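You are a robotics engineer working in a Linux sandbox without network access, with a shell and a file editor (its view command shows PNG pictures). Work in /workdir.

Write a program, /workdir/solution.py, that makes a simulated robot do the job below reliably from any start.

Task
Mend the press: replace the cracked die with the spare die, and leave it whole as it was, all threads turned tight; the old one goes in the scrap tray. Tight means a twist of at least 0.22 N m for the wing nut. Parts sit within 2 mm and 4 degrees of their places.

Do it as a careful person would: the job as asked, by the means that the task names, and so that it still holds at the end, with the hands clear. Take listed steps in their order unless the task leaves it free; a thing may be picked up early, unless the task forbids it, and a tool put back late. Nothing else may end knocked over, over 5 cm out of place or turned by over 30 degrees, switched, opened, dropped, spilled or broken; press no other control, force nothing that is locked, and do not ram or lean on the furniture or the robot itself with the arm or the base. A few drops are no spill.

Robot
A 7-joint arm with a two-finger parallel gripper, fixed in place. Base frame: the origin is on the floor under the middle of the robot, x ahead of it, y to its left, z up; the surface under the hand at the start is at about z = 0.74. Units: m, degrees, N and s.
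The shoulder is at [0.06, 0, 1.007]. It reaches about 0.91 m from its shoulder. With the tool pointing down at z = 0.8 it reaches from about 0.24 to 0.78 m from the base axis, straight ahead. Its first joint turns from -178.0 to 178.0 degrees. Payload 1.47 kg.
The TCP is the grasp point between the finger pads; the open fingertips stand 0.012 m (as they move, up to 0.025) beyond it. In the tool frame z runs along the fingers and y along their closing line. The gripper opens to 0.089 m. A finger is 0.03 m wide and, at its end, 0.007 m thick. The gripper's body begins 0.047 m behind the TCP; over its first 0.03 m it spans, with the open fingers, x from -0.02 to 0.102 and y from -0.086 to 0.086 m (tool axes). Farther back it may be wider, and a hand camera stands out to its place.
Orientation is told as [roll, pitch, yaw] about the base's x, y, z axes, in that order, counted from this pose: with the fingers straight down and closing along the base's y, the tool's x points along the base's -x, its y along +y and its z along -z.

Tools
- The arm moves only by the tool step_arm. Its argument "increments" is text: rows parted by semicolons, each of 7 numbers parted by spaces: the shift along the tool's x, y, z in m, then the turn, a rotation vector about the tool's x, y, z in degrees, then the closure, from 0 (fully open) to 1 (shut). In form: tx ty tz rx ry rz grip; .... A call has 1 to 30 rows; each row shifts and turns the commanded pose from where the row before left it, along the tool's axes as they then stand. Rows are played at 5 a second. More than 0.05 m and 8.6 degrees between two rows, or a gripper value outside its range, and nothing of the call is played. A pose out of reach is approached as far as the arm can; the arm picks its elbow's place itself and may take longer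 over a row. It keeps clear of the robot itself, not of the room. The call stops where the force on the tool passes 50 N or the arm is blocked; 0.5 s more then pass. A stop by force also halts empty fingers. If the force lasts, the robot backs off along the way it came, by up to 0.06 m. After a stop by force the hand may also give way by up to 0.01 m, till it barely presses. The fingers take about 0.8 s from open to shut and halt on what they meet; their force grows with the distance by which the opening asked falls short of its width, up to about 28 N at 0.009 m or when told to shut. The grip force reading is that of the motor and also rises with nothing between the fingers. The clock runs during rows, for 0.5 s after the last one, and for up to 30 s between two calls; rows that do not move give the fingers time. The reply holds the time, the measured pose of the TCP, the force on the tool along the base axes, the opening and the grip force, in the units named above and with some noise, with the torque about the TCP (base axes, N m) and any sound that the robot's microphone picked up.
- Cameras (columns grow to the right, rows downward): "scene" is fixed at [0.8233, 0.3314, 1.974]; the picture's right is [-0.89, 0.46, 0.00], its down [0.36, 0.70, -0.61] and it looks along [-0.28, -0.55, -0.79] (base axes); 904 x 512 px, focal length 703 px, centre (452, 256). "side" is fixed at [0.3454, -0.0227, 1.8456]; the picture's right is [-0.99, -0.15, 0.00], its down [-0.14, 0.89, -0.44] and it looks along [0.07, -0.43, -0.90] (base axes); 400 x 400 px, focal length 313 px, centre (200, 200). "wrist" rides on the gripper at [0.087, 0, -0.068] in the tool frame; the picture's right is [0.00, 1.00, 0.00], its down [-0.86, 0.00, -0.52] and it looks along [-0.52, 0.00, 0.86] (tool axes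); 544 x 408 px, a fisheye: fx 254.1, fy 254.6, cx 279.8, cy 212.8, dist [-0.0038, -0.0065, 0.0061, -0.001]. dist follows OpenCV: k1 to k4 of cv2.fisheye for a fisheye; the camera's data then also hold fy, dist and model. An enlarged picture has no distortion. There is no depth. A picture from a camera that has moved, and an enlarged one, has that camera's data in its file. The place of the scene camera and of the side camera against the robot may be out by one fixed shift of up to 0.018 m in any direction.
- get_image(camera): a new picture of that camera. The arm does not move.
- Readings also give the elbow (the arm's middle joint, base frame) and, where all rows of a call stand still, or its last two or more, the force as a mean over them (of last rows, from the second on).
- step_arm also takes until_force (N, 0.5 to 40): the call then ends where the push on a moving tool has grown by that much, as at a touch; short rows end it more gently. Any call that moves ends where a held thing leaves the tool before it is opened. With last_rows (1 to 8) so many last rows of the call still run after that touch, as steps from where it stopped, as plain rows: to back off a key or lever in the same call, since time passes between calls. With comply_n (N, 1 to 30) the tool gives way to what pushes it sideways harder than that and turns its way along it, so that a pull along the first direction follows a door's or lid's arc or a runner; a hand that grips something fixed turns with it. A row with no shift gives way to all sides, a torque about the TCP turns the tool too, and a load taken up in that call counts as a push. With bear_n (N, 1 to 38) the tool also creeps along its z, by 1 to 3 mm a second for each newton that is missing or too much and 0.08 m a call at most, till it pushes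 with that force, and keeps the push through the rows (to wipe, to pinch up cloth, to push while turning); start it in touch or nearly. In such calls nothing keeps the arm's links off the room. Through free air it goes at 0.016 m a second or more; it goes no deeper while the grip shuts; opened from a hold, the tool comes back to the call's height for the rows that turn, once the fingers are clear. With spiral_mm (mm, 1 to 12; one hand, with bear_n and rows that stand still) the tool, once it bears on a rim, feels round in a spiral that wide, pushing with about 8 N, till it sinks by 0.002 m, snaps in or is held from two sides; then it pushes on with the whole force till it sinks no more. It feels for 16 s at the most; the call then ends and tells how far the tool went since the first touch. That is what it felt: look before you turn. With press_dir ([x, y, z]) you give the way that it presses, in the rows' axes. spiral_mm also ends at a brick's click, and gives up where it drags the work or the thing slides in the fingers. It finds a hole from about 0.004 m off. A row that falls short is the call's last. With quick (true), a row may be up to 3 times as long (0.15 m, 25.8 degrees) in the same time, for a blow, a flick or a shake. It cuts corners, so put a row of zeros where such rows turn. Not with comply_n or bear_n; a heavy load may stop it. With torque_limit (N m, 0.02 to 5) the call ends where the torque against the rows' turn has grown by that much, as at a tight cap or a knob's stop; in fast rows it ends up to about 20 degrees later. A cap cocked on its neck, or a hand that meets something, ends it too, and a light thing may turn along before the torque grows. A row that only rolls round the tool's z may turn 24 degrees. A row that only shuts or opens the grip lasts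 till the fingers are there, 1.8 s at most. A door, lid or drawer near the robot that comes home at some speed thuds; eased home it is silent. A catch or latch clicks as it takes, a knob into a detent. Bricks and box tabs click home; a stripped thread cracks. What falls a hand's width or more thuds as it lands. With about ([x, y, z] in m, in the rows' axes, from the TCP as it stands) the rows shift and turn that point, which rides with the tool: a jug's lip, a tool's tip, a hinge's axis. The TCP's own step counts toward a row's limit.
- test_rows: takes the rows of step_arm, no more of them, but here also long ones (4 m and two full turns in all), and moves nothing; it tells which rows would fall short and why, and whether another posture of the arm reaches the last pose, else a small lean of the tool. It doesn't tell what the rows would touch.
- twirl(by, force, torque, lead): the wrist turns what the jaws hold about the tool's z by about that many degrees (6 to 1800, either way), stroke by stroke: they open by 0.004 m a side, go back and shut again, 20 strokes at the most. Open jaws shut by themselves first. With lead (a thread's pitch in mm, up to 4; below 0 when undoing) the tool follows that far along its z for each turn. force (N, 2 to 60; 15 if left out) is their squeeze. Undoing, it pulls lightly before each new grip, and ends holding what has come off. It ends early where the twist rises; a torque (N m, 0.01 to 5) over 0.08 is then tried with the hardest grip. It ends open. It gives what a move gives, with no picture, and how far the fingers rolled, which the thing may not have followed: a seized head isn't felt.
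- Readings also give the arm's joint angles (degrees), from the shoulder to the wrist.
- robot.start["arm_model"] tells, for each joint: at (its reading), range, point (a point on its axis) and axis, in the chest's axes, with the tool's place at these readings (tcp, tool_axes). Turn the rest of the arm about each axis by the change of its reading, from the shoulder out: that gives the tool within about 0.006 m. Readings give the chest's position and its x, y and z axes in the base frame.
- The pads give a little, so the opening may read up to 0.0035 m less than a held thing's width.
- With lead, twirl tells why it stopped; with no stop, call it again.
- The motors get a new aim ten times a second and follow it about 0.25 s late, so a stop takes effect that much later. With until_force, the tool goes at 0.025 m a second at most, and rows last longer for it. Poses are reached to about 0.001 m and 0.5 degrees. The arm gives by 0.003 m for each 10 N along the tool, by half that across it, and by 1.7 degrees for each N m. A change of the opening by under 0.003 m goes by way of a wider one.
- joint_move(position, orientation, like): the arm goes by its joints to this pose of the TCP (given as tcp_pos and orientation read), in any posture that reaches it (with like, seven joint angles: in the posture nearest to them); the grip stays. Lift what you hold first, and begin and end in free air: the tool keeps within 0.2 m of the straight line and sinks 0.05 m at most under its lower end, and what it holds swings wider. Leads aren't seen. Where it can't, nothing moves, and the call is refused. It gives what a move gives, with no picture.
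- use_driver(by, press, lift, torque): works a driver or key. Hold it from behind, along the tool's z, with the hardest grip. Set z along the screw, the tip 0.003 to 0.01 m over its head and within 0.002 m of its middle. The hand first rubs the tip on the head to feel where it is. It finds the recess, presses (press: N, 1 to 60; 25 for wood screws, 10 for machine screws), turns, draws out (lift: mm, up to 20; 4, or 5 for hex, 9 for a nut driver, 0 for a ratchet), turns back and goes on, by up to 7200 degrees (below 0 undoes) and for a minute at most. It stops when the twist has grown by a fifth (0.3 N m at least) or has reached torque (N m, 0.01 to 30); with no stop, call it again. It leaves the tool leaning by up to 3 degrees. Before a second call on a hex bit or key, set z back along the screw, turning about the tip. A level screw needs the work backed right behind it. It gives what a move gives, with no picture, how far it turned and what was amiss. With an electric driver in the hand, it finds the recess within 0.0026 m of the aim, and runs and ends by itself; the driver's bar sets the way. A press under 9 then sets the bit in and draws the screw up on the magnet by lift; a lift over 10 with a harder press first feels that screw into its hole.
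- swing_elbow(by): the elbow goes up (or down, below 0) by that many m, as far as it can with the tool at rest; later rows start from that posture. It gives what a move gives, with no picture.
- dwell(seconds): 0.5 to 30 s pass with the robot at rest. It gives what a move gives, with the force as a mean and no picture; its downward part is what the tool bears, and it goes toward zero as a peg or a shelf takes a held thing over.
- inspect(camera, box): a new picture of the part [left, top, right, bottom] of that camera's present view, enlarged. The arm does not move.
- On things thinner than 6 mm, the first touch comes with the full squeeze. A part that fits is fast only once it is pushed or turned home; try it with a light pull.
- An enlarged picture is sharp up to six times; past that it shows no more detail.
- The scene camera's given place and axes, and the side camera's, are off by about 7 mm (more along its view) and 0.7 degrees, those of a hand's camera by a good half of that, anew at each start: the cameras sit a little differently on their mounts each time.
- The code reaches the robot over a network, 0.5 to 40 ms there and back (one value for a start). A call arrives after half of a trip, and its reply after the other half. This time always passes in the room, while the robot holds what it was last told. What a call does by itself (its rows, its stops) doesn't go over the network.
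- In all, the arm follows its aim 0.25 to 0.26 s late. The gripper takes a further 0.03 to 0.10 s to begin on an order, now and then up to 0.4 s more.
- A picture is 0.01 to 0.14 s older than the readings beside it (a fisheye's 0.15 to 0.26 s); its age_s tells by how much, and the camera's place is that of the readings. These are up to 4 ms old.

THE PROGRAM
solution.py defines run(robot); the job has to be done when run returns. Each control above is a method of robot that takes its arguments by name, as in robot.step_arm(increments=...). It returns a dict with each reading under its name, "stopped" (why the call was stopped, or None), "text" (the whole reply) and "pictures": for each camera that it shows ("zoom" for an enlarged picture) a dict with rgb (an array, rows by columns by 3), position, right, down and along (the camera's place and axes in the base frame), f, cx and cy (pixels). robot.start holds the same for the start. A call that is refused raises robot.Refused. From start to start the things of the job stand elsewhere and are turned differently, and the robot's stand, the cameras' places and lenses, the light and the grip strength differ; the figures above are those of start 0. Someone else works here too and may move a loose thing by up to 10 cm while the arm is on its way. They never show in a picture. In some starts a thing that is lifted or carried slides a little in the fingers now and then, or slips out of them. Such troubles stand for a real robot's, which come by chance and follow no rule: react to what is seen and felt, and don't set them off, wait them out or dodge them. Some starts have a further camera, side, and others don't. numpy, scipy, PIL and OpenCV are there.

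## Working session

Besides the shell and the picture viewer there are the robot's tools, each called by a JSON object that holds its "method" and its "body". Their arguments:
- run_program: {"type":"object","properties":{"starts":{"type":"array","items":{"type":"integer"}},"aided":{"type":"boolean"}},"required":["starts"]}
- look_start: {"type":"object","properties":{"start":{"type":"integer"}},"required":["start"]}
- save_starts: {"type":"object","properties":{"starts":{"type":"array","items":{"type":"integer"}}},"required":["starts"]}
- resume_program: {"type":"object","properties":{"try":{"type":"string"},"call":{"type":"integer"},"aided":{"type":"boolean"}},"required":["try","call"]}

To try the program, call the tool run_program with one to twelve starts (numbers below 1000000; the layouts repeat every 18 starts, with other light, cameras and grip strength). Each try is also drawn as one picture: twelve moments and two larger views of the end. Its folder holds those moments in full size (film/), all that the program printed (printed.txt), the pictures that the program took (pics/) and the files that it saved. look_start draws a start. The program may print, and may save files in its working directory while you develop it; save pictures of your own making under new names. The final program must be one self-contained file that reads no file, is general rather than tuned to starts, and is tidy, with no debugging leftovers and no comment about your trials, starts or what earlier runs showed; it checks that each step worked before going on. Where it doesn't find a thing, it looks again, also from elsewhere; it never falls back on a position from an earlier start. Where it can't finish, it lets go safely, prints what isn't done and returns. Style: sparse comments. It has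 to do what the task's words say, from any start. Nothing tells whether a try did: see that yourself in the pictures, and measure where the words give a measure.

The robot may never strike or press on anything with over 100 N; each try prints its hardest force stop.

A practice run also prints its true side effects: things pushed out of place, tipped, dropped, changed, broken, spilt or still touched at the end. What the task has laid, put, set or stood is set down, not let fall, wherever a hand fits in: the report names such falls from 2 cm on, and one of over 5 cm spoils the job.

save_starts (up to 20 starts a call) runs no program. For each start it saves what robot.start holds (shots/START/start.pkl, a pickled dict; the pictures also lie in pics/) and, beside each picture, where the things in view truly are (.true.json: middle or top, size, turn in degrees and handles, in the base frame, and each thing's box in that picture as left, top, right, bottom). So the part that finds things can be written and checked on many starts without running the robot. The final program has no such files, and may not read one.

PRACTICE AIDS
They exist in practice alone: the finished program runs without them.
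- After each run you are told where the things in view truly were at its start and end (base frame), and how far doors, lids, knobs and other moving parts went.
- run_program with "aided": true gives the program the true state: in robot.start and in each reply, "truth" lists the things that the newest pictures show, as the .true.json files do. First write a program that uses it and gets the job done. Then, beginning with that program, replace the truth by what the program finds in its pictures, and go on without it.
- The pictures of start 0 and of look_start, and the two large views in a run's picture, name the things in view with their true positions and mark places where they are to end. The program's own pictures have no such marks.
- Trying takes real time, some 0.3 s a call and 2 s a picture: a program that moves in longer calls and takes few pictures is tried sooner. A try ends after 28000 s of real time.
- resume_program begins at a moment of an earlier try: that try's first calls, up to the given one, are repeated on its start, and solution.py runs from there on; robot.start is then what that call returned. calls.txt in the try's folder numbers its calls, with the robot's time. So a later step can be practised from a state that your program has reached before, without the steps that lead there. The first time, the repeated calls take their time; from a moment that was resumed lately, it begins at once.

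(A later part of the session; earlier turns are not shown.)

```bash
cd /workdir/dev; cat src/f_job.py
```

```text
# ------------------------------------------------------------------ the job

FINGER_ROOM = 0.018
THREAD_START = 7.3 * MM
SWING = 90
SNUG, TIGHT = 0.1, 0.3


class Job(Cell):

    # Choosing grasps

    def grasps(self, part):
        """Ways to grip the part where it is, as (cost, tool pose, width)."""
        R = part.pose[:3, :3]
        for height, axis, width, depth in part.holds:
            contact = apply(part.pose, height * MM * Z)
            first = R[:, 0] if abs(R[2, 2]) > 0.98 else unit(np.cross(R[:, 2], Z))
            lines = [spin(a * R[:, 2]) @ first for a in np.arange(0, 360, 7.5)] if axis is None else [R @ axis, -R @ axis]
            for line, tilt, share in product(lines, range(-60, 61, 15), (1, 0.5)):
                if abs(line[2]) < 0.1:
                    ahead = unit(np.cross(line, -Z))
                    axes = np.array([ahead, line, np.cross(ahead, line)]).T @ spin(tilt * Y)
                    tool = placed(contact, axes, (tip_length(width * MM) - share * depth * MM) * Z)
                    yield (tilt / 6) ** 2 + 40 * (1 - share), tool, width * MM

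    def risk(self, tool, width, part):
        """What speaks against the hand being at this pose; infinite if it cannot be there."""
        q = self.arm.joints(tool)
        if q is None or self.arm.joints(shifted(tool, 0.04 * Z)) is None:
            return np.inf
        risk = (q[6] / 130) ** 2
        for opening in (width, width + FINGER_ROOM):
            hand = hand_shape(round(opening / MM), True)
            skin = apply(tool, hand.skin)
            if skin[:, 2].min() < self.table + 1.5 * MM:
                return np.inf
            for shape, T in self.others(part):
                if norm(level(T[:3, 3] - tool[:3, 3])) < 0.3:
                    points = apply(T, shape.skin)
                    room = hand.distance(apply(inv(tool), points))
                    if min(room.min(), shape.distance(apply(inv(T), skin)).min()) < 0.6 * MM:
                        return np.inf
                    risk += max(0, 3 - room[points[:, 2] > skin[:, 2].min()].min(initial=1) / 0.005) ** 2
        return risk + 8 * self.unseen(skin[skin[:, 2] < self.table + 0.28]).mean()

    def choose(self, part, grasps, places):
        """The best grasp from which one of the places can be reached, with that place."""
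        known = {}

        def risk(tool, width):
            key = (*np.round(tool[:3].ravel() * 200), width)
            if key not in known:
                known[key] = self.risk(tool, width, part)
            return known[key]

        options = []
        for (cost, tool, width), (extra, place) in product(grasps, places):
            there = tool if place is None else place @ inv(part.pose) @ tool
            if angle(there[:3, 2], -Z) < 62:
                options.append((cost + extra + (angle(there[:3, 2], -Z) / 6) ** 2, tool, width, place, there))
        best, choice = np.inf, None
        for cost, tool, width, place, there in sorted(options, key=lambda option: option[0]):
            if cost >= best:
                break
            if part is not self.held:
                cost += risk(tool, width)
            if cost < best and cost + risk(there, width) < best:
                best, choice = cost + risk(there, width), (tool, width, place)
        return choice

    def seats(self, part):
        if part in self.nuts:
            return [(0, self.seat(part) @ pose(R=spin(yaw * Z))) for yaw in range(0, 360, 30)]
        return [(0 if i == 0 or part is self.spare else 10, T) for i, T in enumerate(part.turns(self.seat(part)))]

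    def parking(self, part):
        return [(i / 2, pose(spot + part.foot * Z, spin(yaw * Z)))
                for i, spot in enumerate(self.free_spots(part, 8)) for yaw in range(0, 360, 30)]

    # Picking up and putting down

    def hover(self, tool, part, gap=0.025):
        """The tool pose lifted until the fingertips are clear of the part."""
        top = apply(part.pose, part.shape.skin)[:, 2].max()
        return shifted(tool, (top + gap + 0.025 - tool[2, 3]) * Z)

    def check_grip(self):
        if not -4 * MM < self.arm.opening - self.width < 2.5 * MM or self.arm.opening < 1.5 * MM:
            raise Trouble("the fingers do not hold what they should")

    def grip(self, part, places=((0, None),)):
        """Close the fingers on the part. Returns the place that this grasp suits, if any."""
        arm = self.arm
        for _ in range(5):
            choice = self.choose(part, self.grasps(part), places) or self.choose(part, self.grasps(part), [(0, None)])
            if choice is None:
                raise Trouble(f"there is no way to grip the {part.name}")
            tool, self.width, place = choice
            arm.fingers(self.width + FINGER_ROOM)
            self.travel(self.hover(tool, part))
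            before = part.pose
            if not self.sight(part):
                self.find(part, part.pose[:3, 3], 0.14)
            elif norm(part.pose[:3, 3] - before[:3, 3]) < 0.004:
                break
        else:
            raise Trouble(f"the {part.name} does not stay put")
        tool = part.pose @ inv(before) @ tool
        arm.move(shifted(tool, (arm.aim[2, 3] - tool[2, 3]) * Z))
        if arm.feel(tool, 5, 0.005):
            raise Trouble(f"the fingers met something on the way to the {part.name}")
        arm.settle(tool, 0.7 * MM)
        arm.fingers(0)
        self.check_grip()
        self.held, self.in_hand = part, inv(arm.tool) @ part.pose
        self.in_hand[:3, 3] -= apply(self.in_hand, part.holds[0][0] * MM * Z)[1] * Y
        return place

    def lift(self):
        arm, part = self.arm, self.held
        rise = part.entry + 0.01 if part in self.mounted else 0.02
        if arm.feel(shifted(arm.aim, rise * Z), 14, 0.004):
            raise Trouble(f"the {part.name} does not come up")
        if part in self.mounted:
            self.mounted.remove(part)
        self.check_grip()

    def carry(self, place, gap):
        """Bring the held part to a height over a place."""
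        self.travel(shifted(place, gap * Z) @ inv(self.in_hand))
        self.check_grip()

    def release(self):
        arm, part = self.arm, self.held
        if part not in self.mounted:
            part.pose = arm.tool @ self.in_hand
        self.held = None
        arm.fingers(self.width + FINGER_ROOM)
        arm.move(self.hover(arm.aim, part), 0.015, rest=1)

    def set_down(self, places):
        arm, part = self.arm, self.held
        part.pose = arm.tool @ self.in_hand
        choice = self.choose(part, [(0, arm.tool, self.width)], places)
        if choice is None:
            raise Trouble(f"there is no room to set the {part.name} down")
        place = choice[2]
        self.carry(place, 0.045)
        self.sight_held(self.look_at(part))
        if self.risk(place @ inv(self.in_hand), self.width, part) == np.inf:
            place = placed(part.centre(place), part.pose[:3, :3], part.middle)
        arm.move(shifted(place, 0.012 * Z) @ inv(self.in_hand))
        touched = arm.feel(shifted(place, -0.008 * Z) @ inv(self.in_hand), 2.5)
        if not touched or (arm.tool @ self.in_hand)[2, 3] > place[2, 3] + 0.006:
            raise Trouble(f"the {part.name} did not meet the ground where it should")
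        self.release()
        part.pose = upright(part.pose, place[2, 3])
        if not self.sight(part):
            raise Trouble(f"the {part.name} does not stand where it was put")

    def insert(self, place, short=0.0):
        """Lower the held part onto the press, peck by peck, until it is within short of its seat."""
        arm, part = self.arm, self.held
        on_stand, gap = inv(self.stand.pose) @ place, part.entry
        self.carry(place, gap + 0.02)
        rings = [(r, 360 * k / n) for r, n in ((0, 2), (0.6, 4), (1.2, 6)) for k in range(n)]
        for i, (radius, way) in enumerate(rings):
            if i in (0, 1, 6):
                view = self.look_at(part, self.stand, margin=0)
                self.sight_held(view)
                if not self.sight(self.stand, view):
                    raise Trouble("the press is not seen")
            tool = shifted(self.stand.pose @ on_stand, radius * MM * spin(way * Z) @ arm.tool[:3, 0]) @ inv(self.in_hand)
            if i == 0 and self.risk(shifted(tool, short * Z), self.width, part) == np.inf:
                raise Trouble(f"the {part.name} has slid in the fingers")
            if i and norm(level(tool[:3, 3] - arm.aim[:3, 3])) > 0.004:
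                gap = part.entry
                arm.move(shifted(arm.aim, 0.02 * Z))
            arm.move(shifted(tool, (arm.aim[2, 3] - tool[2, 3]) * Z), rest=1)
            ready = shifted(tool, (gap + 0.002) * Z)
            if arm.aim[2, 3] < ready[2, 3] + 0.002 or not arm.feel(ready, 3):
                arm.settle(ready)
                arm.feel(shifted(arm.aim, -(gap + 0.006) * Z), 3)
            self.check_grip()
            gap = arm.tool[2, 3] - tool[2, 3]
            if gap < short + 0.0018:
                return
            arm.move(shifted(arm.aim, 0.002 * Z))
        raise Trouble(f"the {part.name} does not go in")

    # Threads

    def height(self, nut):
        return nut.pose[2, 3] - self.seat(nut)[2, 3]

    def on_stud(self, nut, height):
        return pose(self.seat(nut)[:3, 3] + height * Z, spin(heading(nut.pose[:3, 0]) * Z))

    def wrist_angle(self):
        return self.arm.reply["joint angles"][6]

    def turn(self, degrees, lead=PITCH, pace=22.5, **options):
        """Turn the held nut along its thread; positive tightens. Returns True if the twist stopped it."""
        arm, nut, count = self.arm, self.held, int(abs(degrees) / pace) + 1
        before = heading(arm.tool[:3, 0])
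        stopped = arm.play([arm.row(lead * degrees / 360 / count * Z, degrees / count * Z)] * count, **options)
        done = wrap(before - heading(arm.tool[:3, 0]) - degrees / 2) + degrees / 2
        nut.pose = nut.pose @ pose(-lead * done / 360 * Z, spin(-done * Z))
        return stopped

    def swing_back(self, way):
        """Let go of the wings and take them again half a turn further round."""
        arm, nut = self.arm, self.held
        self.held = None
        arm.set_fingers(self.width + FINGER_ROOM)
        arm.play([arm.row(), arm.row(-0.012 * Z), arm.row()] + [arm.row(turn=way * 22.5 * Z)] * 8)
        tool = max((tool for cost, tool, _ in self.grasps(nut) if cost == 0), key=lambda tool: tool[:3, 0] @ arm.aim[:3, 0])
        arm.play([arm.row()] + arm.line(tool, 0.007))
        arm.set_fingers(0)
        arm.play([arm.row()])
        self.check_grip()
        self.held, self.in_hand = nut, inv(arm.tool) @ nut.pose

    def wind(self, degrees, **options):
        """Turn the held nut down by any angle, with new grips where the wrist runs out."""
        while degrees > 1:
            if SWING - self.wrist_angle() < min(degrees, 20):
                self.swing_back(-1)
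            stroke = min(degrees, max(SWING - self.wrist_angle(), 20))
            if self.turn(stroke, **options):
                return
            degrees -= stroke

    def on_thread(self):
        """Pull lightly on the held nut, and see whether the hand stays down."""
        arm = self.arm
        start, low = arm.aim, arm.tool[2, 3]
        arm.move(shifted(start, (low + 0.0045 - start[2, 3]) * Z), rest=2)
        if arm.tool[2, 3] - low > 0.002:
            return False
        arm.move(shifted(start, (low - start[2, 3]) * Z))
        return True

    def unscrew(self, nut):
        self.grip(nut)
        for _ in range(20):
            self.turn(min(-SWING - self.wrist_angle(), 0))
            if self.height(nut) > THREAD_START - 0.002 and not self.on_thread():
                return
            self.swing_back(1)
        raise Trouble(f"the {nut.name} does not come off")

    def start_thread(self, nut):
        """Turn the nut back on its stud, then forward under a light push, until it holds."""
        arm = self.arm
        nut.pose = arm.tool @ self.in_hand
        nut.pose = self.on_stud(nut, THREAD_START)
        self.turn(-SWING - self.wrist_angle(), 0)
        for _ in range(4):
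            arm.feel(shifted(arm.aim, -0.007 * Z), 2)
            arm.move(shifted(arm.aim, -0.002 * Z))
            before = arm.tool[2, 3]
            self.turn(SWING - self.wrist_angle(), pace=15)
            nut.pose = self.on_stud(nut, THREAD_START - np.clip(before - arm.tool[2, 3], 0, PITCH / 2))
            if self.on_thread():
                return
            arm.feel(shifted(arm.aim, -0.007 * Z), 2)
            self.swing_back(-1)
        raise Trouble(f"the {nut.name} does not take the thread")

    def run_down(self, nut, gap):
        self.wind(360 * (self.height(nut) - gap) / PITCH, torque_limit=0.2)
        self.release()

    def twist(self):
        moments = []
        for _ in range(4):
            self.arm.rest()
            moments.append(self.arm.reply["moment"][2])
        return np.mean(moments)

    def tighten(self, nut, goal):
        arm, idle = self.arm, self.twist()
        self.grip(nut)
        for _ in range(70):
            twist = arm.reply["moment"][2] - idle
            if twist > goal and self.twist() - idle > goal:
                return self.release()
            self.wind(15 if twist < 0.12 else 6, pace=8)
        raise Trouble(f"the {nut.name} does not get tight")

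    # Steps

    def take_off(self, part):
        if part in self.nuts:
            self.unscrew(part)
        else:
            self.grip(part)
        self.lift()
        self.set_down(self.parking(part))

    def scrap(self, part):
        self.grip(part)
        self.lift()
        self.set_down([(0, self.tray.pose @ pose((part.foot + 0.004) * Z, spin(yaw * Z))) for yaw in range(0, 360, 15)])

    def put_on(self, part):
        place = self.grip(part, self.seats(part))
        self.lift()
        if place is None:
            self.set_down(self.parking(part))
            return self.put_on(part)
        if part in self.nuts:
            self.insert(place, THREAD_START)
            self.start_thread(part)
            self.mounted.append(part)
            return self.run_down(part, 0.2 * MM if part is self.nuts[0] else 0.4 * MM)
        self.insert(place)
        self.release()
        part.pose = upright(shifted(part.pose, self.seat(part)[:3, 3] - part.pose[:3, 3]))
        self.mounted.append(part)
        if not self.sight(part, spread=LOOSE):
            raise Trouble(f"the {part.name} is not seen on the press")

    def survey_table(self):
        self.find_press()
        self.feel_height()
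        for part in (self.tray, self.spare):
            self.find(part, self.stand.pose[:3, 3], 0.35)

    def steps(self):
        return [(self.survey_table,), *[(self.take_off, part) for part in (*self.nuts, self.bridge, self.barrel)],
                (self.scrap, self.cracked), *[(self.put_on, part) for part in (self.spare, self.barrel, self.bridge, *self.nuts)],
                *[(self.tighten, self.nuts[i], goal) for i, goal in ((1, SNUG), (0, TIGHT), (1, TIGHT), (0, TIGHT))]]


def run(robot):
    job = Job(robot)
    for step, *parts in job.steps():
        step(*parts)
```

```bash
cd /workdir/dev; cat build.py hooks.py tools.py env.py lg.sh sub.py
```

```text
# usage: build.py [final] [only=N] [resume=runs/x/stateK.pkl] [extra=file.py]
import sys,glob,pickle,zlib,base64
o=dict(a.split('=') if '=' in a else (a,1) for a in sys.argv[1:])
s=''.join(open('/workdir/dev/src/'+f).read().strip('\n')+'\n\n\n' for f in ['a_geom.py','b_parts.py','b_hand.py','c_vis.py','d_arm.py','e_cell.py','f_job.py']).rstrip('\n')+'\n'
if 'final' not in o:
    s+=open('/workdir/dev/hooks.py').read()
    if 'only' in o: s+=f"ONLY = {o['only']}\n"
    if 'resume' in o:
        b=open(o['resume'],'rb').read(); print('resume at call',pickle.loads(b)['calls']); s+=f"RESUME = {base64.b85encode(zlib.compress(b))!r}\n"
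    if 'extra' in o: s+=open(o['extra']).read()
open(o.get('out','/workdir/solution.py'),'w').write(s); compile(s,'s','exec')


# ===== DEV HOOKS =====
import pickle, time, traceback, base64, zlib, io
np.set_printoptions(precision=2, suppress=True, linewidth=200)
LOG = open('log.txt', 'w', buffering=1)
class Dev: truth = []; calls = 0; t = 0; job = None; npic = 0; score = []
def log(*a): print(f'[{Dev.calls} {Dev.t:.0f}]', *a, file=LOG)
class Spy:
    def __init__(s, r): s.r, s.start, s.Refused = r, r.start, r.Refused
    def __getattr__(s, name):
        def call(**k):
            Dev.calls += 1
            try: rep = getattr(s.r, name)(**k)
            except s.r.Refused as e: log('REFUSED', name, k, e); raise
            Dev.t = rep.get('t', Dev.t)
            if rep.get('truth') is not None: Dev.truth = rep['truth']
            if 'tcp_pos' in rep and name not in ('get_image', 'inspect'):
                o = {a: b for a, b in k.items() if a not in ('increments', 'like')}
                snd = rep['text'].split('1.0]]')[-1].strip().replace('\n', ' ')
                log('   .', name[:5], k.get('increments', '').count(';') + 1, o or '', rep['tcp_pos'], rep['orientation'], 'F', rep.get('mean force', rep['contact_force']), 'M', rep['moment'], 'op', rep['opening'], 'j', rep['joint angles'][2], rep['joint angles'][6], 'STOP ' + rep['stopped'] if rep['stopped'] else '', snd[-120:] if 'sound' in snd or 'heard' in snd else '')
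                j = Dev.job
                if j and j.held and rep.get('truth'):
                    t = true_of(j.held, np.array(rep['tcp_pos']))
                    if t:
                        R = Rotation.from_euler('xyz', rep['orientation'], degrees=True).as_matrix() @ DOWN
                        e = R.T @ (np.array(t['centre']) - rep['tcp_pos']) - apply(j.in_hand, j.held.middle)
                        if norm(e) > 0.002: log('      SLID', j.held.name, e * 1000, t['centre'], t['tilt'])
            return rep
        return call
NAMES = {'press': 'press stand', 'barrel': 'brass barrel', 'bridge': 'press bridge', 'first wing nut': 'wing nut', 'second wing nut': 'wing nut'}
def true_of(part, near):
    ts = [t for t in Dev.truth if t['name'] == NAMES.get(part.name, part.name) and 'centre' in t]
    return min(ts, key=lambda t: norm(np.array(t['centre']) - near), default=None)
def versus(part):
    if part.pose is None: return 'none'
    c = part.centre(); t = true_of(part, c); s = f'{c * 1000} yaw {heading(part.pose[:3, 0]):.1f} tilt {angle(part.pose[:3, 2], Z):.1f}'
    if t: s += f" | err {(c - t['centre']) * 1000} yaw {wrap(heading(part.pose[:3, 0]) - t['yaw'], part.symmetry or 360):.1f} truetilt {t['tilt']}"
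    return s
def watch(cls, name, after=None, before=None):
    f = getattr(cls, name)
    def g(self, *a, **k):
        if before: before(self, *a, **k)
        t0 = time.process_time(); n = len(Dev.score); r = f(self, *a, **k)
        if after: log(name, *after(self, r, *a, **k), f'({time.process_time() - t0:.1f}s)', np.array(Dev.score[n:][:8]))
        return r
    setattr(cls, name, g)
_fit = fit
def fit(*a, **k):
    r = _fit(*a, **k); Dev.score.append(r[1]); return r
_look = Arm.look
def look(self, points=None):
    v = _look(self, points); j = Dev.job
    with open('views.pkl', 'ab') as f:
        pickle.dump(dict(call=Dev.calls, lens={k: x for k, x in v.lens.items() if k != 'rgb'}, png=cv2.imencode('.png', v.rgb)[1], tool=v.tool, camera=v.camera, opening=v.opening, truth=Dev.truth, state=state(j, False)), f)
    return v
Arm.look = look
watch(Cell, 'sight', lambda s, r, p, *a, **k: (p.name, r, versus(p)))
watch(Cell, 'sight_held', lambda s, r, v: (s.held.name, versus(s.held), 'inhand', s.in_hand[:3, 3] * 1000, s.in_hand[:3, 2] * 57.3))
watch(Cell, 'find', lambda s, r, p, *a: (p.name, versus(p)))
watch(Cell, 'likely_places', lambda s, r, p, *a: (p.name, len(r), [np.round(T, 3).tolist() for T in r[:4]]))
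watch(Cell, 'calibrate', lambda s, r, *a: (r, versus(s.stand), 'mount', (inv(s.arm.nominal_mount) @ s.arm.mount)[:3, 3] * 1000, rotvec((inv(s.arm.nominal_mount) @ s.arm.mount)[:3, :3])))
watch(Cell, 'feel_height', lambda s, r: (s.table, versus(s.stand)))
watch(Cell, 'green_spots', lambda s, r, *a: (r,))
watch(Job, 'choose', lambda s, r, p, *a: (p.name, None if r is None else (round(heading(r[0][:3, 0])), round(angle(r[0][:3, 2], -Z)), None if r[2] is None else (r[2][:3, 3], round(heading(r[2][:3, 0]))))))
watch(Job, 'twist', lambda s, r: (round(r, 3), s.held and round(s.height(s.held) * 1000, 2)))
watch(Job, 'on_thread', lambda s, r: (r, round(s.height(s.held) * 1000, 2)))
watch(Cell, 'recognise', lambda s, r, p, q, v: (p.name, q * 1000, round(r[1], 2), 'tilt', round(angle(r[0][:3, 2], Z))))
watch(Arm, 'settle', lambda s, r, g, *a: ((s.tool[:3, 3] - g[:3, 3]) * 1000, rotvec(s.tool[:3, :3] @ g[:3, :3].T)))
def state(j, full=True):
    d = dict(poses=[p.pose for p in j.parts], missing={j.parts.index(p): x for p, x in j.missing.items()}, extra={k: getattr(j, k) for k in ('twists',) if hasattr(j, k)}, mounted=[j.parts.index(p) for p in j.mounted], held=j.held and j.parts.index(j.held), in_hand=j.in_hand, wood=j.wood, table=j.table, width=getattr(j, 'width', 0),
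             arm={k: getattr(j.arm, k) for k in ('aim', 'closure', 'mount', 'nominal_mount', 'model')})
    if full:
        d['survey'] = [({k: x for k, x in v.lens.items() if k != 'rgb'}, cv2.imencode('.jpg', v.rgb, [cv2.IMWRITE_JPEG_QUALITY, 90])[1], v.tool, v.camera, v.opening, cv2.imencode('.png', np.uint8(m))[1]) for v, m in j.survey]
    return d
def restore(j, d):
    for p, T in zip(j.parts, d['poses']): p.pose = p.pose if T is None else T
    j.missing = {j.parts[i]: x for i, x in d.get('missing', {i: None for i, T in enumerate(d['poses']) if T is None}).items()}
    for k, x in d.get('extra', {}).items(): setattr(j, k, x)
    j.mounted = [j.parts[i] for i in d['mounted']]; j.held = d['held'] and j.parts[d['held']]
    j.in_hand, j.wood, j.table, j.width = d['in_hand'], d['wood'], d['table'], d['width']
    for k, x in d['arm'].items(): setattr(j.arm, k, x)
    j.survey = []
    for lens, jpg, tool, cam, op, m in d.get('survey', []):
        v = View({**lens, 'rgb': cv2.imdecode(jpg, 1)}, tool, op); v.camera = cam; j.survey.append((v, cv2.imdecode(m, 0) > 0))
RESUME = None
ONLY = None
def dev_steps(job): return job.steps()
def run(robot):
    spy = Spy(robot); first = 0
    if RESUME:
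        d = pickle.loads(zlib.decompress(base64.b85decode(RESUME))); first = d['step']; Dev.calls = d['calls']
        spy.start = {**robot.start, 'arm_model': d['arm']['model'], 'pictures': {'wrist': {**d['survey'][0][0], 'rgb': np.zeros((408, 544, 3), np.uint8)}}}
    job = Dev.job = Job(spy)
    if RESUME: restore(job, d)
    try:
        for i, (step, *parts) in list(enumerate(dev_steps(job)))[first:ONLY]:
            pickle.dump({**state(job), 'step': i, 'calls': Dev.calls}, open(f'state{i}.pkl', 'wb'))
            log('=====', i, step.__name__, *[getattr(p, 'name', p) for p in parts])
            step(*parts)
        print('done', Dev.calls, Dev.t)
    except Exception as e:
        log(traceback.format_exc()); print('FAILED step', i, repr(e)[:200], Dev.calls, Dev.t)
import pickle, json, glob, os
from PIL import Image, ImageDraw
NOMR=np.array([[0,1,0],[-0.8556,0,-0.5178],[-0.5178,0,0.8556]]).T
NOM=pose([0.0866,0,-0.0674],NOMR)
def ortho(R):
    u,_,v=np.linalg.svd(R); return u@v
NOM[:3,:3]=ortho(NOMR)
def load(f,mount=None):
    d=pickle.load(open(f,'rb')); pic=d['pic']; l=d['last']
    C=ortho(np.array([pic[k] for k in ('right','down','along')]).T)
    tool=pose(l['tcp_pos'],C@NOM[:3,:3].T)
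    v=View(pic,tool,l['opening']); v.given=v.camera; v.camera=tool@(NOM if mount is None else mount); v.truth=d['truth']; v.name=f
    return v
def tr(v,name): return [t for t in v.truth if t['name']==name]
def overlay(v,items,k=2,others=(),reach=None,crop=None):
    im=Image.fromarray(v.rgb).resize((v.rgb.shape[1]*k,v.rgb.shape[0]*k),Image.BICUBIC); dr=ImageDraw.Draw(im)
    for shape,T in items:
        P,t=v.edges(shape,T,others)
        if not len(P): continue
        px,n=v.trace(P,t,T); off,cl=v.match(px,n,2)
        for p,o,c in zip((px+0.5)*k-0.5,off,cl):
            col=(0,255,255) if c>0.3 and abs(o)<1 else (255,0,255) if c>0.3 else (0,0,255)
            dr.ellipse([p[0]-1,p[1]-1,p[0]+1,p[1]+1],fill=col)
    return im.crop([c*k for c in crop]) if crop else im
def sheet(ims,cols,out='/tmp/m.png',w=None):
    if w: ims=[i.resize((w,int(i.height*w/i.width)),Image.LANCZOS) for i in ims]
    W=max(i.width for i in ims);H=max(i.height for i in ims)
    M=Image.new('RGB',(W*cols,H*((len(ims)+cols-1)//cols)))
    for i,im in enumerate(ims): M.paste(im,(W*(i%cols),H*(i//cols)))
    M.save(out)
np.set_printoptions(precision=2,suppress=True,linewidth=160)
def views(run):
    out=[]
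    with open(f'/workdir/runs/{run}/views.pkl','rb') as f:
        while True:
            try: d=pickle.load(f)
            except EOFError: return out
            v=View({**d['lens'],'rgb':cv2.imdecode(d['png'],1)},d['tool'],d['opening']); v.camera=d['camera']; v.truth=d['truth']; v.call=d['call']; v.state=d['state']; out.append(v)
def offline(run,step=None,state_=None):
    class Rb: start=pickle.load(open('/workdir/shots/0/start.pkl','rb')); Refused=Exception
    j=Job(Rb); Dev.job=j
    d=pickle.load(open(f'/workdir/runs/{run}/state{step}.pkl','rb')); restore(j,d)
    if state_: restore(j,{**state_,'survey':d['survey']})
    return j
import subprocess,os,time
subprocess.run(['python3','/workdir/dev/build.py','out=/tmp/dev_sol.py']); os.chdir('/tmp')
exec(compile(open('/tmp/dev_sol.py').read(),'/tmp/dev_sol.py','exec')); exec(open('/workdir/dev/tools.py').read())
def log(*a): print(*a)
#!/bin/bash
# lg.sh run [from] [to] : short log; with from/to shows every call
if [ -z "$2" ]; then grep -v '   \. \|likely_places\|green_spots' /workdir/runs/$1/log.txt | cut -c1-220
else awk -v a=$2 -v b=$3 '{n=substr($1,2)+0} n>=a&&n<=b' /workdir/runs/$1/log.txt | sed "s/{'position'[^}]*}//" | cut -c1-240; fi
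def sub(f,a,b,n=1):
    f='/workdir/dev/'+f; s=open(f).read(); assert s.count(a)==n,(f,a,s.count(a)); open(f,'w').write(s.replace(a,b))
def between(f,a,b,new):
    f='/workdir/dev/'+f; s=open(f).read(); i=s.index(a); k=s.index(b,i) if b else len(s); open(f,'w').write(s[:i]+new+s[k:])
```

```bash
cd /workdir; grep -o "op [0-9.]*" runs/023_start111/log.txt | sort | uniq -c | sort -k1nr | head -12; grep -n "left" runs/023_start1*/log.txt | cut -c1-260 | head; sed -n 1,60p runs/024_start108/log.txt | cut -c1-170 | tail -25
```

```text
     21 op 0.0221
     18 op 0.0041
     16 op 0.004
     14 op 0.0219
     12 op 0.0038
     12 op 0.0218
     11 op 0.0043
     10 op 0.0
     10 op 0.0042
      9 op 0.0037
      8 op 0.0039
      8 op 0.022
runs/023_start100/log.txt:378:[316 484]    . joint 1 {'position': [0.4305186760741681, -0.5230939513992348, 1.0496888500922885], 'orientation': [-0.10001520704730239, -0.10002068795649313, 45.023227512315614]} [0.4109, -0.4773, 1.0628] [0.2, -0.5, 83.9] F [-1.
runs/023_start100/log.txt:398:<run_path>.Trouble: the held thing left the tool; the commanded pose is now the measured one
runs/023_start102/log.txt:201:[175 286]    . joint 1 {'position': [0.3421172060045144, -0.24044779013533807, 1.0502825166137177], 'orientation': [-0.19996890358061192, -0.10010295024273494, 149.91442859561354]} [0.4428, -0.3657, 1.0525] [0.1, -0.1, -136.1] F [
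runs/023_start102/log.txt:221:<run_path>.Trouble: the held thing left the tool; the commanded pose is now the measured one
runs/023_start103/log.txt:374:[310 482]    . step_ 8  [0.4049, -0.4099, 0.9711] [0.6, 0.8, 127.4] F [0.7, 0.1, -0.9] M [0.0, 0.02, -0.01] op 0.0 j 0.4 3.3 STOP stopped in row 6: the held thing left the tool; the commanded pose is now the measured one 
runs/023_start103/log.txt:390:<run_path>.Trouble: stopped in row 6: the held thing left the tool; the commanded pose is now the measured one
runs/023_start104/log.txt:115:[98 158]    . step_ 9  [0.318, -0.3356, 0.8269] [0.0, -0.5, 120.2] F [0.1, 0.3, -0.1] M [-0.03, 0.01, 0.02] op 0.0 j 0.4 7.3 STOP stopped in row 9: the held thing left the tool; the commanded pose is now the measured one heard: th
runs/023_start104/log.txt:138:<run_path>.Trouble: stopped in row 9: the held thing left the tool; the commanded pose is now the measured one
runs/023_start108/log.txt:367:[309 469]    . step_ 8  [0.2907, -0.5211, 0.971] [0.4, -0.4, 163.5] F [0.5, 0.8, 0.5] M [0.01, 0.01, 0.0] op 0.0001 j 12.6 -46.3 STOP stopped in row 8: the held thing left the tool; the commanded pose is now the measured one 
runs/023_start108/log.txt:383:<run_path>.Trouble: stopped in row 8: the held thing left the tool; the commanded pose is now the measured one
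[318 477] twist -0.108 7.3 (0.0s) []
[319 478]    . step_ 3  [0.2894, -0.5235, 0.9687] [0.6, 0.0, 47.3] F [0.52, -0.47, -2.01] M [-0.01, 0.04, 0.02] op 0.0042 j -2.0 66.0  
[319 478] on_thread False 7.3 (0.0s) []
[320 480]    . step_ 5 {'until_force': 2} [0.289, -0.5233, 0.9649] [0.6, 0.0, 47.3] F [0.2, -0.5, -0.1] M [0.0, 0.03, -0.04] op 0.0042 j -2.0 66.1 STOP stopped in row 4: 
[320 480] STATE pulled ([0.289, -0.523, 0.936], -133.0, 0) tool -132.7 964.9
[321 480]    . step_ 11 {'torque_limit': 0.15} [0.289, -0.5233, 0.9649] [0.6, 0.0, 47.7] F [0.4, 0.5, -0.3] M [0.0, 0.0, -0.24] op 0.0042 j -2.1 65.6 STOP stopped in row 
[321 480] stop True
[321 480] STATE back30 lead ([0.289, -0.523, 0.936], -133.0, 0) tool -132.3 964.9
[322 481]    . dwell 1 {'seconds': 0.5} [0.289, -0.5233, 0.9649] [0.6, 0.0, 47.7] F [0.02, 0.19, 0.0] M [0.01, 0.0, -0.25] op 0.0042 j -2.1 65.6  
[323 482]    . dwell 1 {'seconds': 0.5} [0.289, -0.5233, 0.9649] [0.6, -0.1, 47.7] F [-0.04, 0.52, 0.02] M [-0.01, 0.02, -0.25] op 0.0042 j -2.1 65.6  
[324 483]    . dwell 1 {'seconds': 0.5} [0.289, -0.5233, 0.9649] [0.6, -0.1, 47.7] F [0.41, 0.23, -0.1] M [-0.01, 0.01, -0.28] op 0.0042 j -2.1 65.6  
[325 484]    . dwell 1 {'seconds': 0.5} [0.289, -0.5233, 0.9649] [0.6, -0.1, 47.7] F [0.03, 0.08, -0.17] M [0.02, 0.0, -0.29] op 0.0042 j -2.1 65.6  
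[325 484] twist -0.268 7.3 (0.0s) []
[326 486]    . step_ 3  [0.2894, -0.5238, 0.9691] [0.5, 0.0, 47.7] F [0.17, -0.83, -1.64] M [-0.04, -0.01, -0.01] op 0.0042 j -2.2 65.6  
[326 486] on_thread False 7.3 (0.0s) []
[327 487]    . step_ 5 {'until_force': 2} [0.289, -0.5235, 0.9649] [0.5, 0.0, 47.7] F [0.0, 0.0, -0.1] M [0.03, -0.02, 0.04] op 0.0042 j -2.2 65.6 STOP stopped in row 4: 
[328 488]    . step_ 1  [0.2893, -0.5234, 0.9675] [0.4, 0.0, 47.7] F [0.4, 1.3, 0.1] M [-0.04, -0.03, 0.03] op 0.0042 j -2.3 65.6  
[329 490]    . step_ 11 {'torque_limit': 0.15} [0.2889, -0.5236, 0.968] [0.6, -0.4, 77.6] F [-0.1, -1.0, -0.2] M [0.0, 0.0, -0.02] op 0.0042 j 0.7 36.3  
[329 490] stop False
[329 490] STATE back30 pull ([0.289, -0.523, 0.939], -102.0, 0) tool -102.4 968.0
[330 491]    . dwell 1 {'seconds': 0.5} [0.2891, -0.5234, 0.9679] [0.6, -0.4, 77.6] F [-0.41, -0.13, -0.04] M [-0.03, 0.04, -0.01] op 0.0042 j 0.7 36.4  
[331 492]    . dwell 1 {'seconds': 0.5} [0.2891, -0.5235, 0.9679] [0.6, -0.4, 77.6] F [-0.03, -0.03, -0.23] M [-0.01, -0.03, -0.01] op 0.0042 j 0.7 36.4  
[332 493]    . dwell 1 {'seconds': 0.5} [0.2891, -0.5234, 0.9679] [0.6, -0.4, 77.6] F [-0.14, -0.07, 0.13] M [-0.04, 0.05, 0.01] op 0.0042 j 0.7 36.4  
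[333 494]    . dwell 1 {'seconds': 0.5} [0.2891, -0.5235, 0.9679] [0.6, -0.4, 77.6] F [0.05, -0.08, -0.13] M [-0.03, 0.02, -0.02] op 0.0042 j 0.7 36.4  
[333 494] twist -0.008 7.41 (0.0s) []
```

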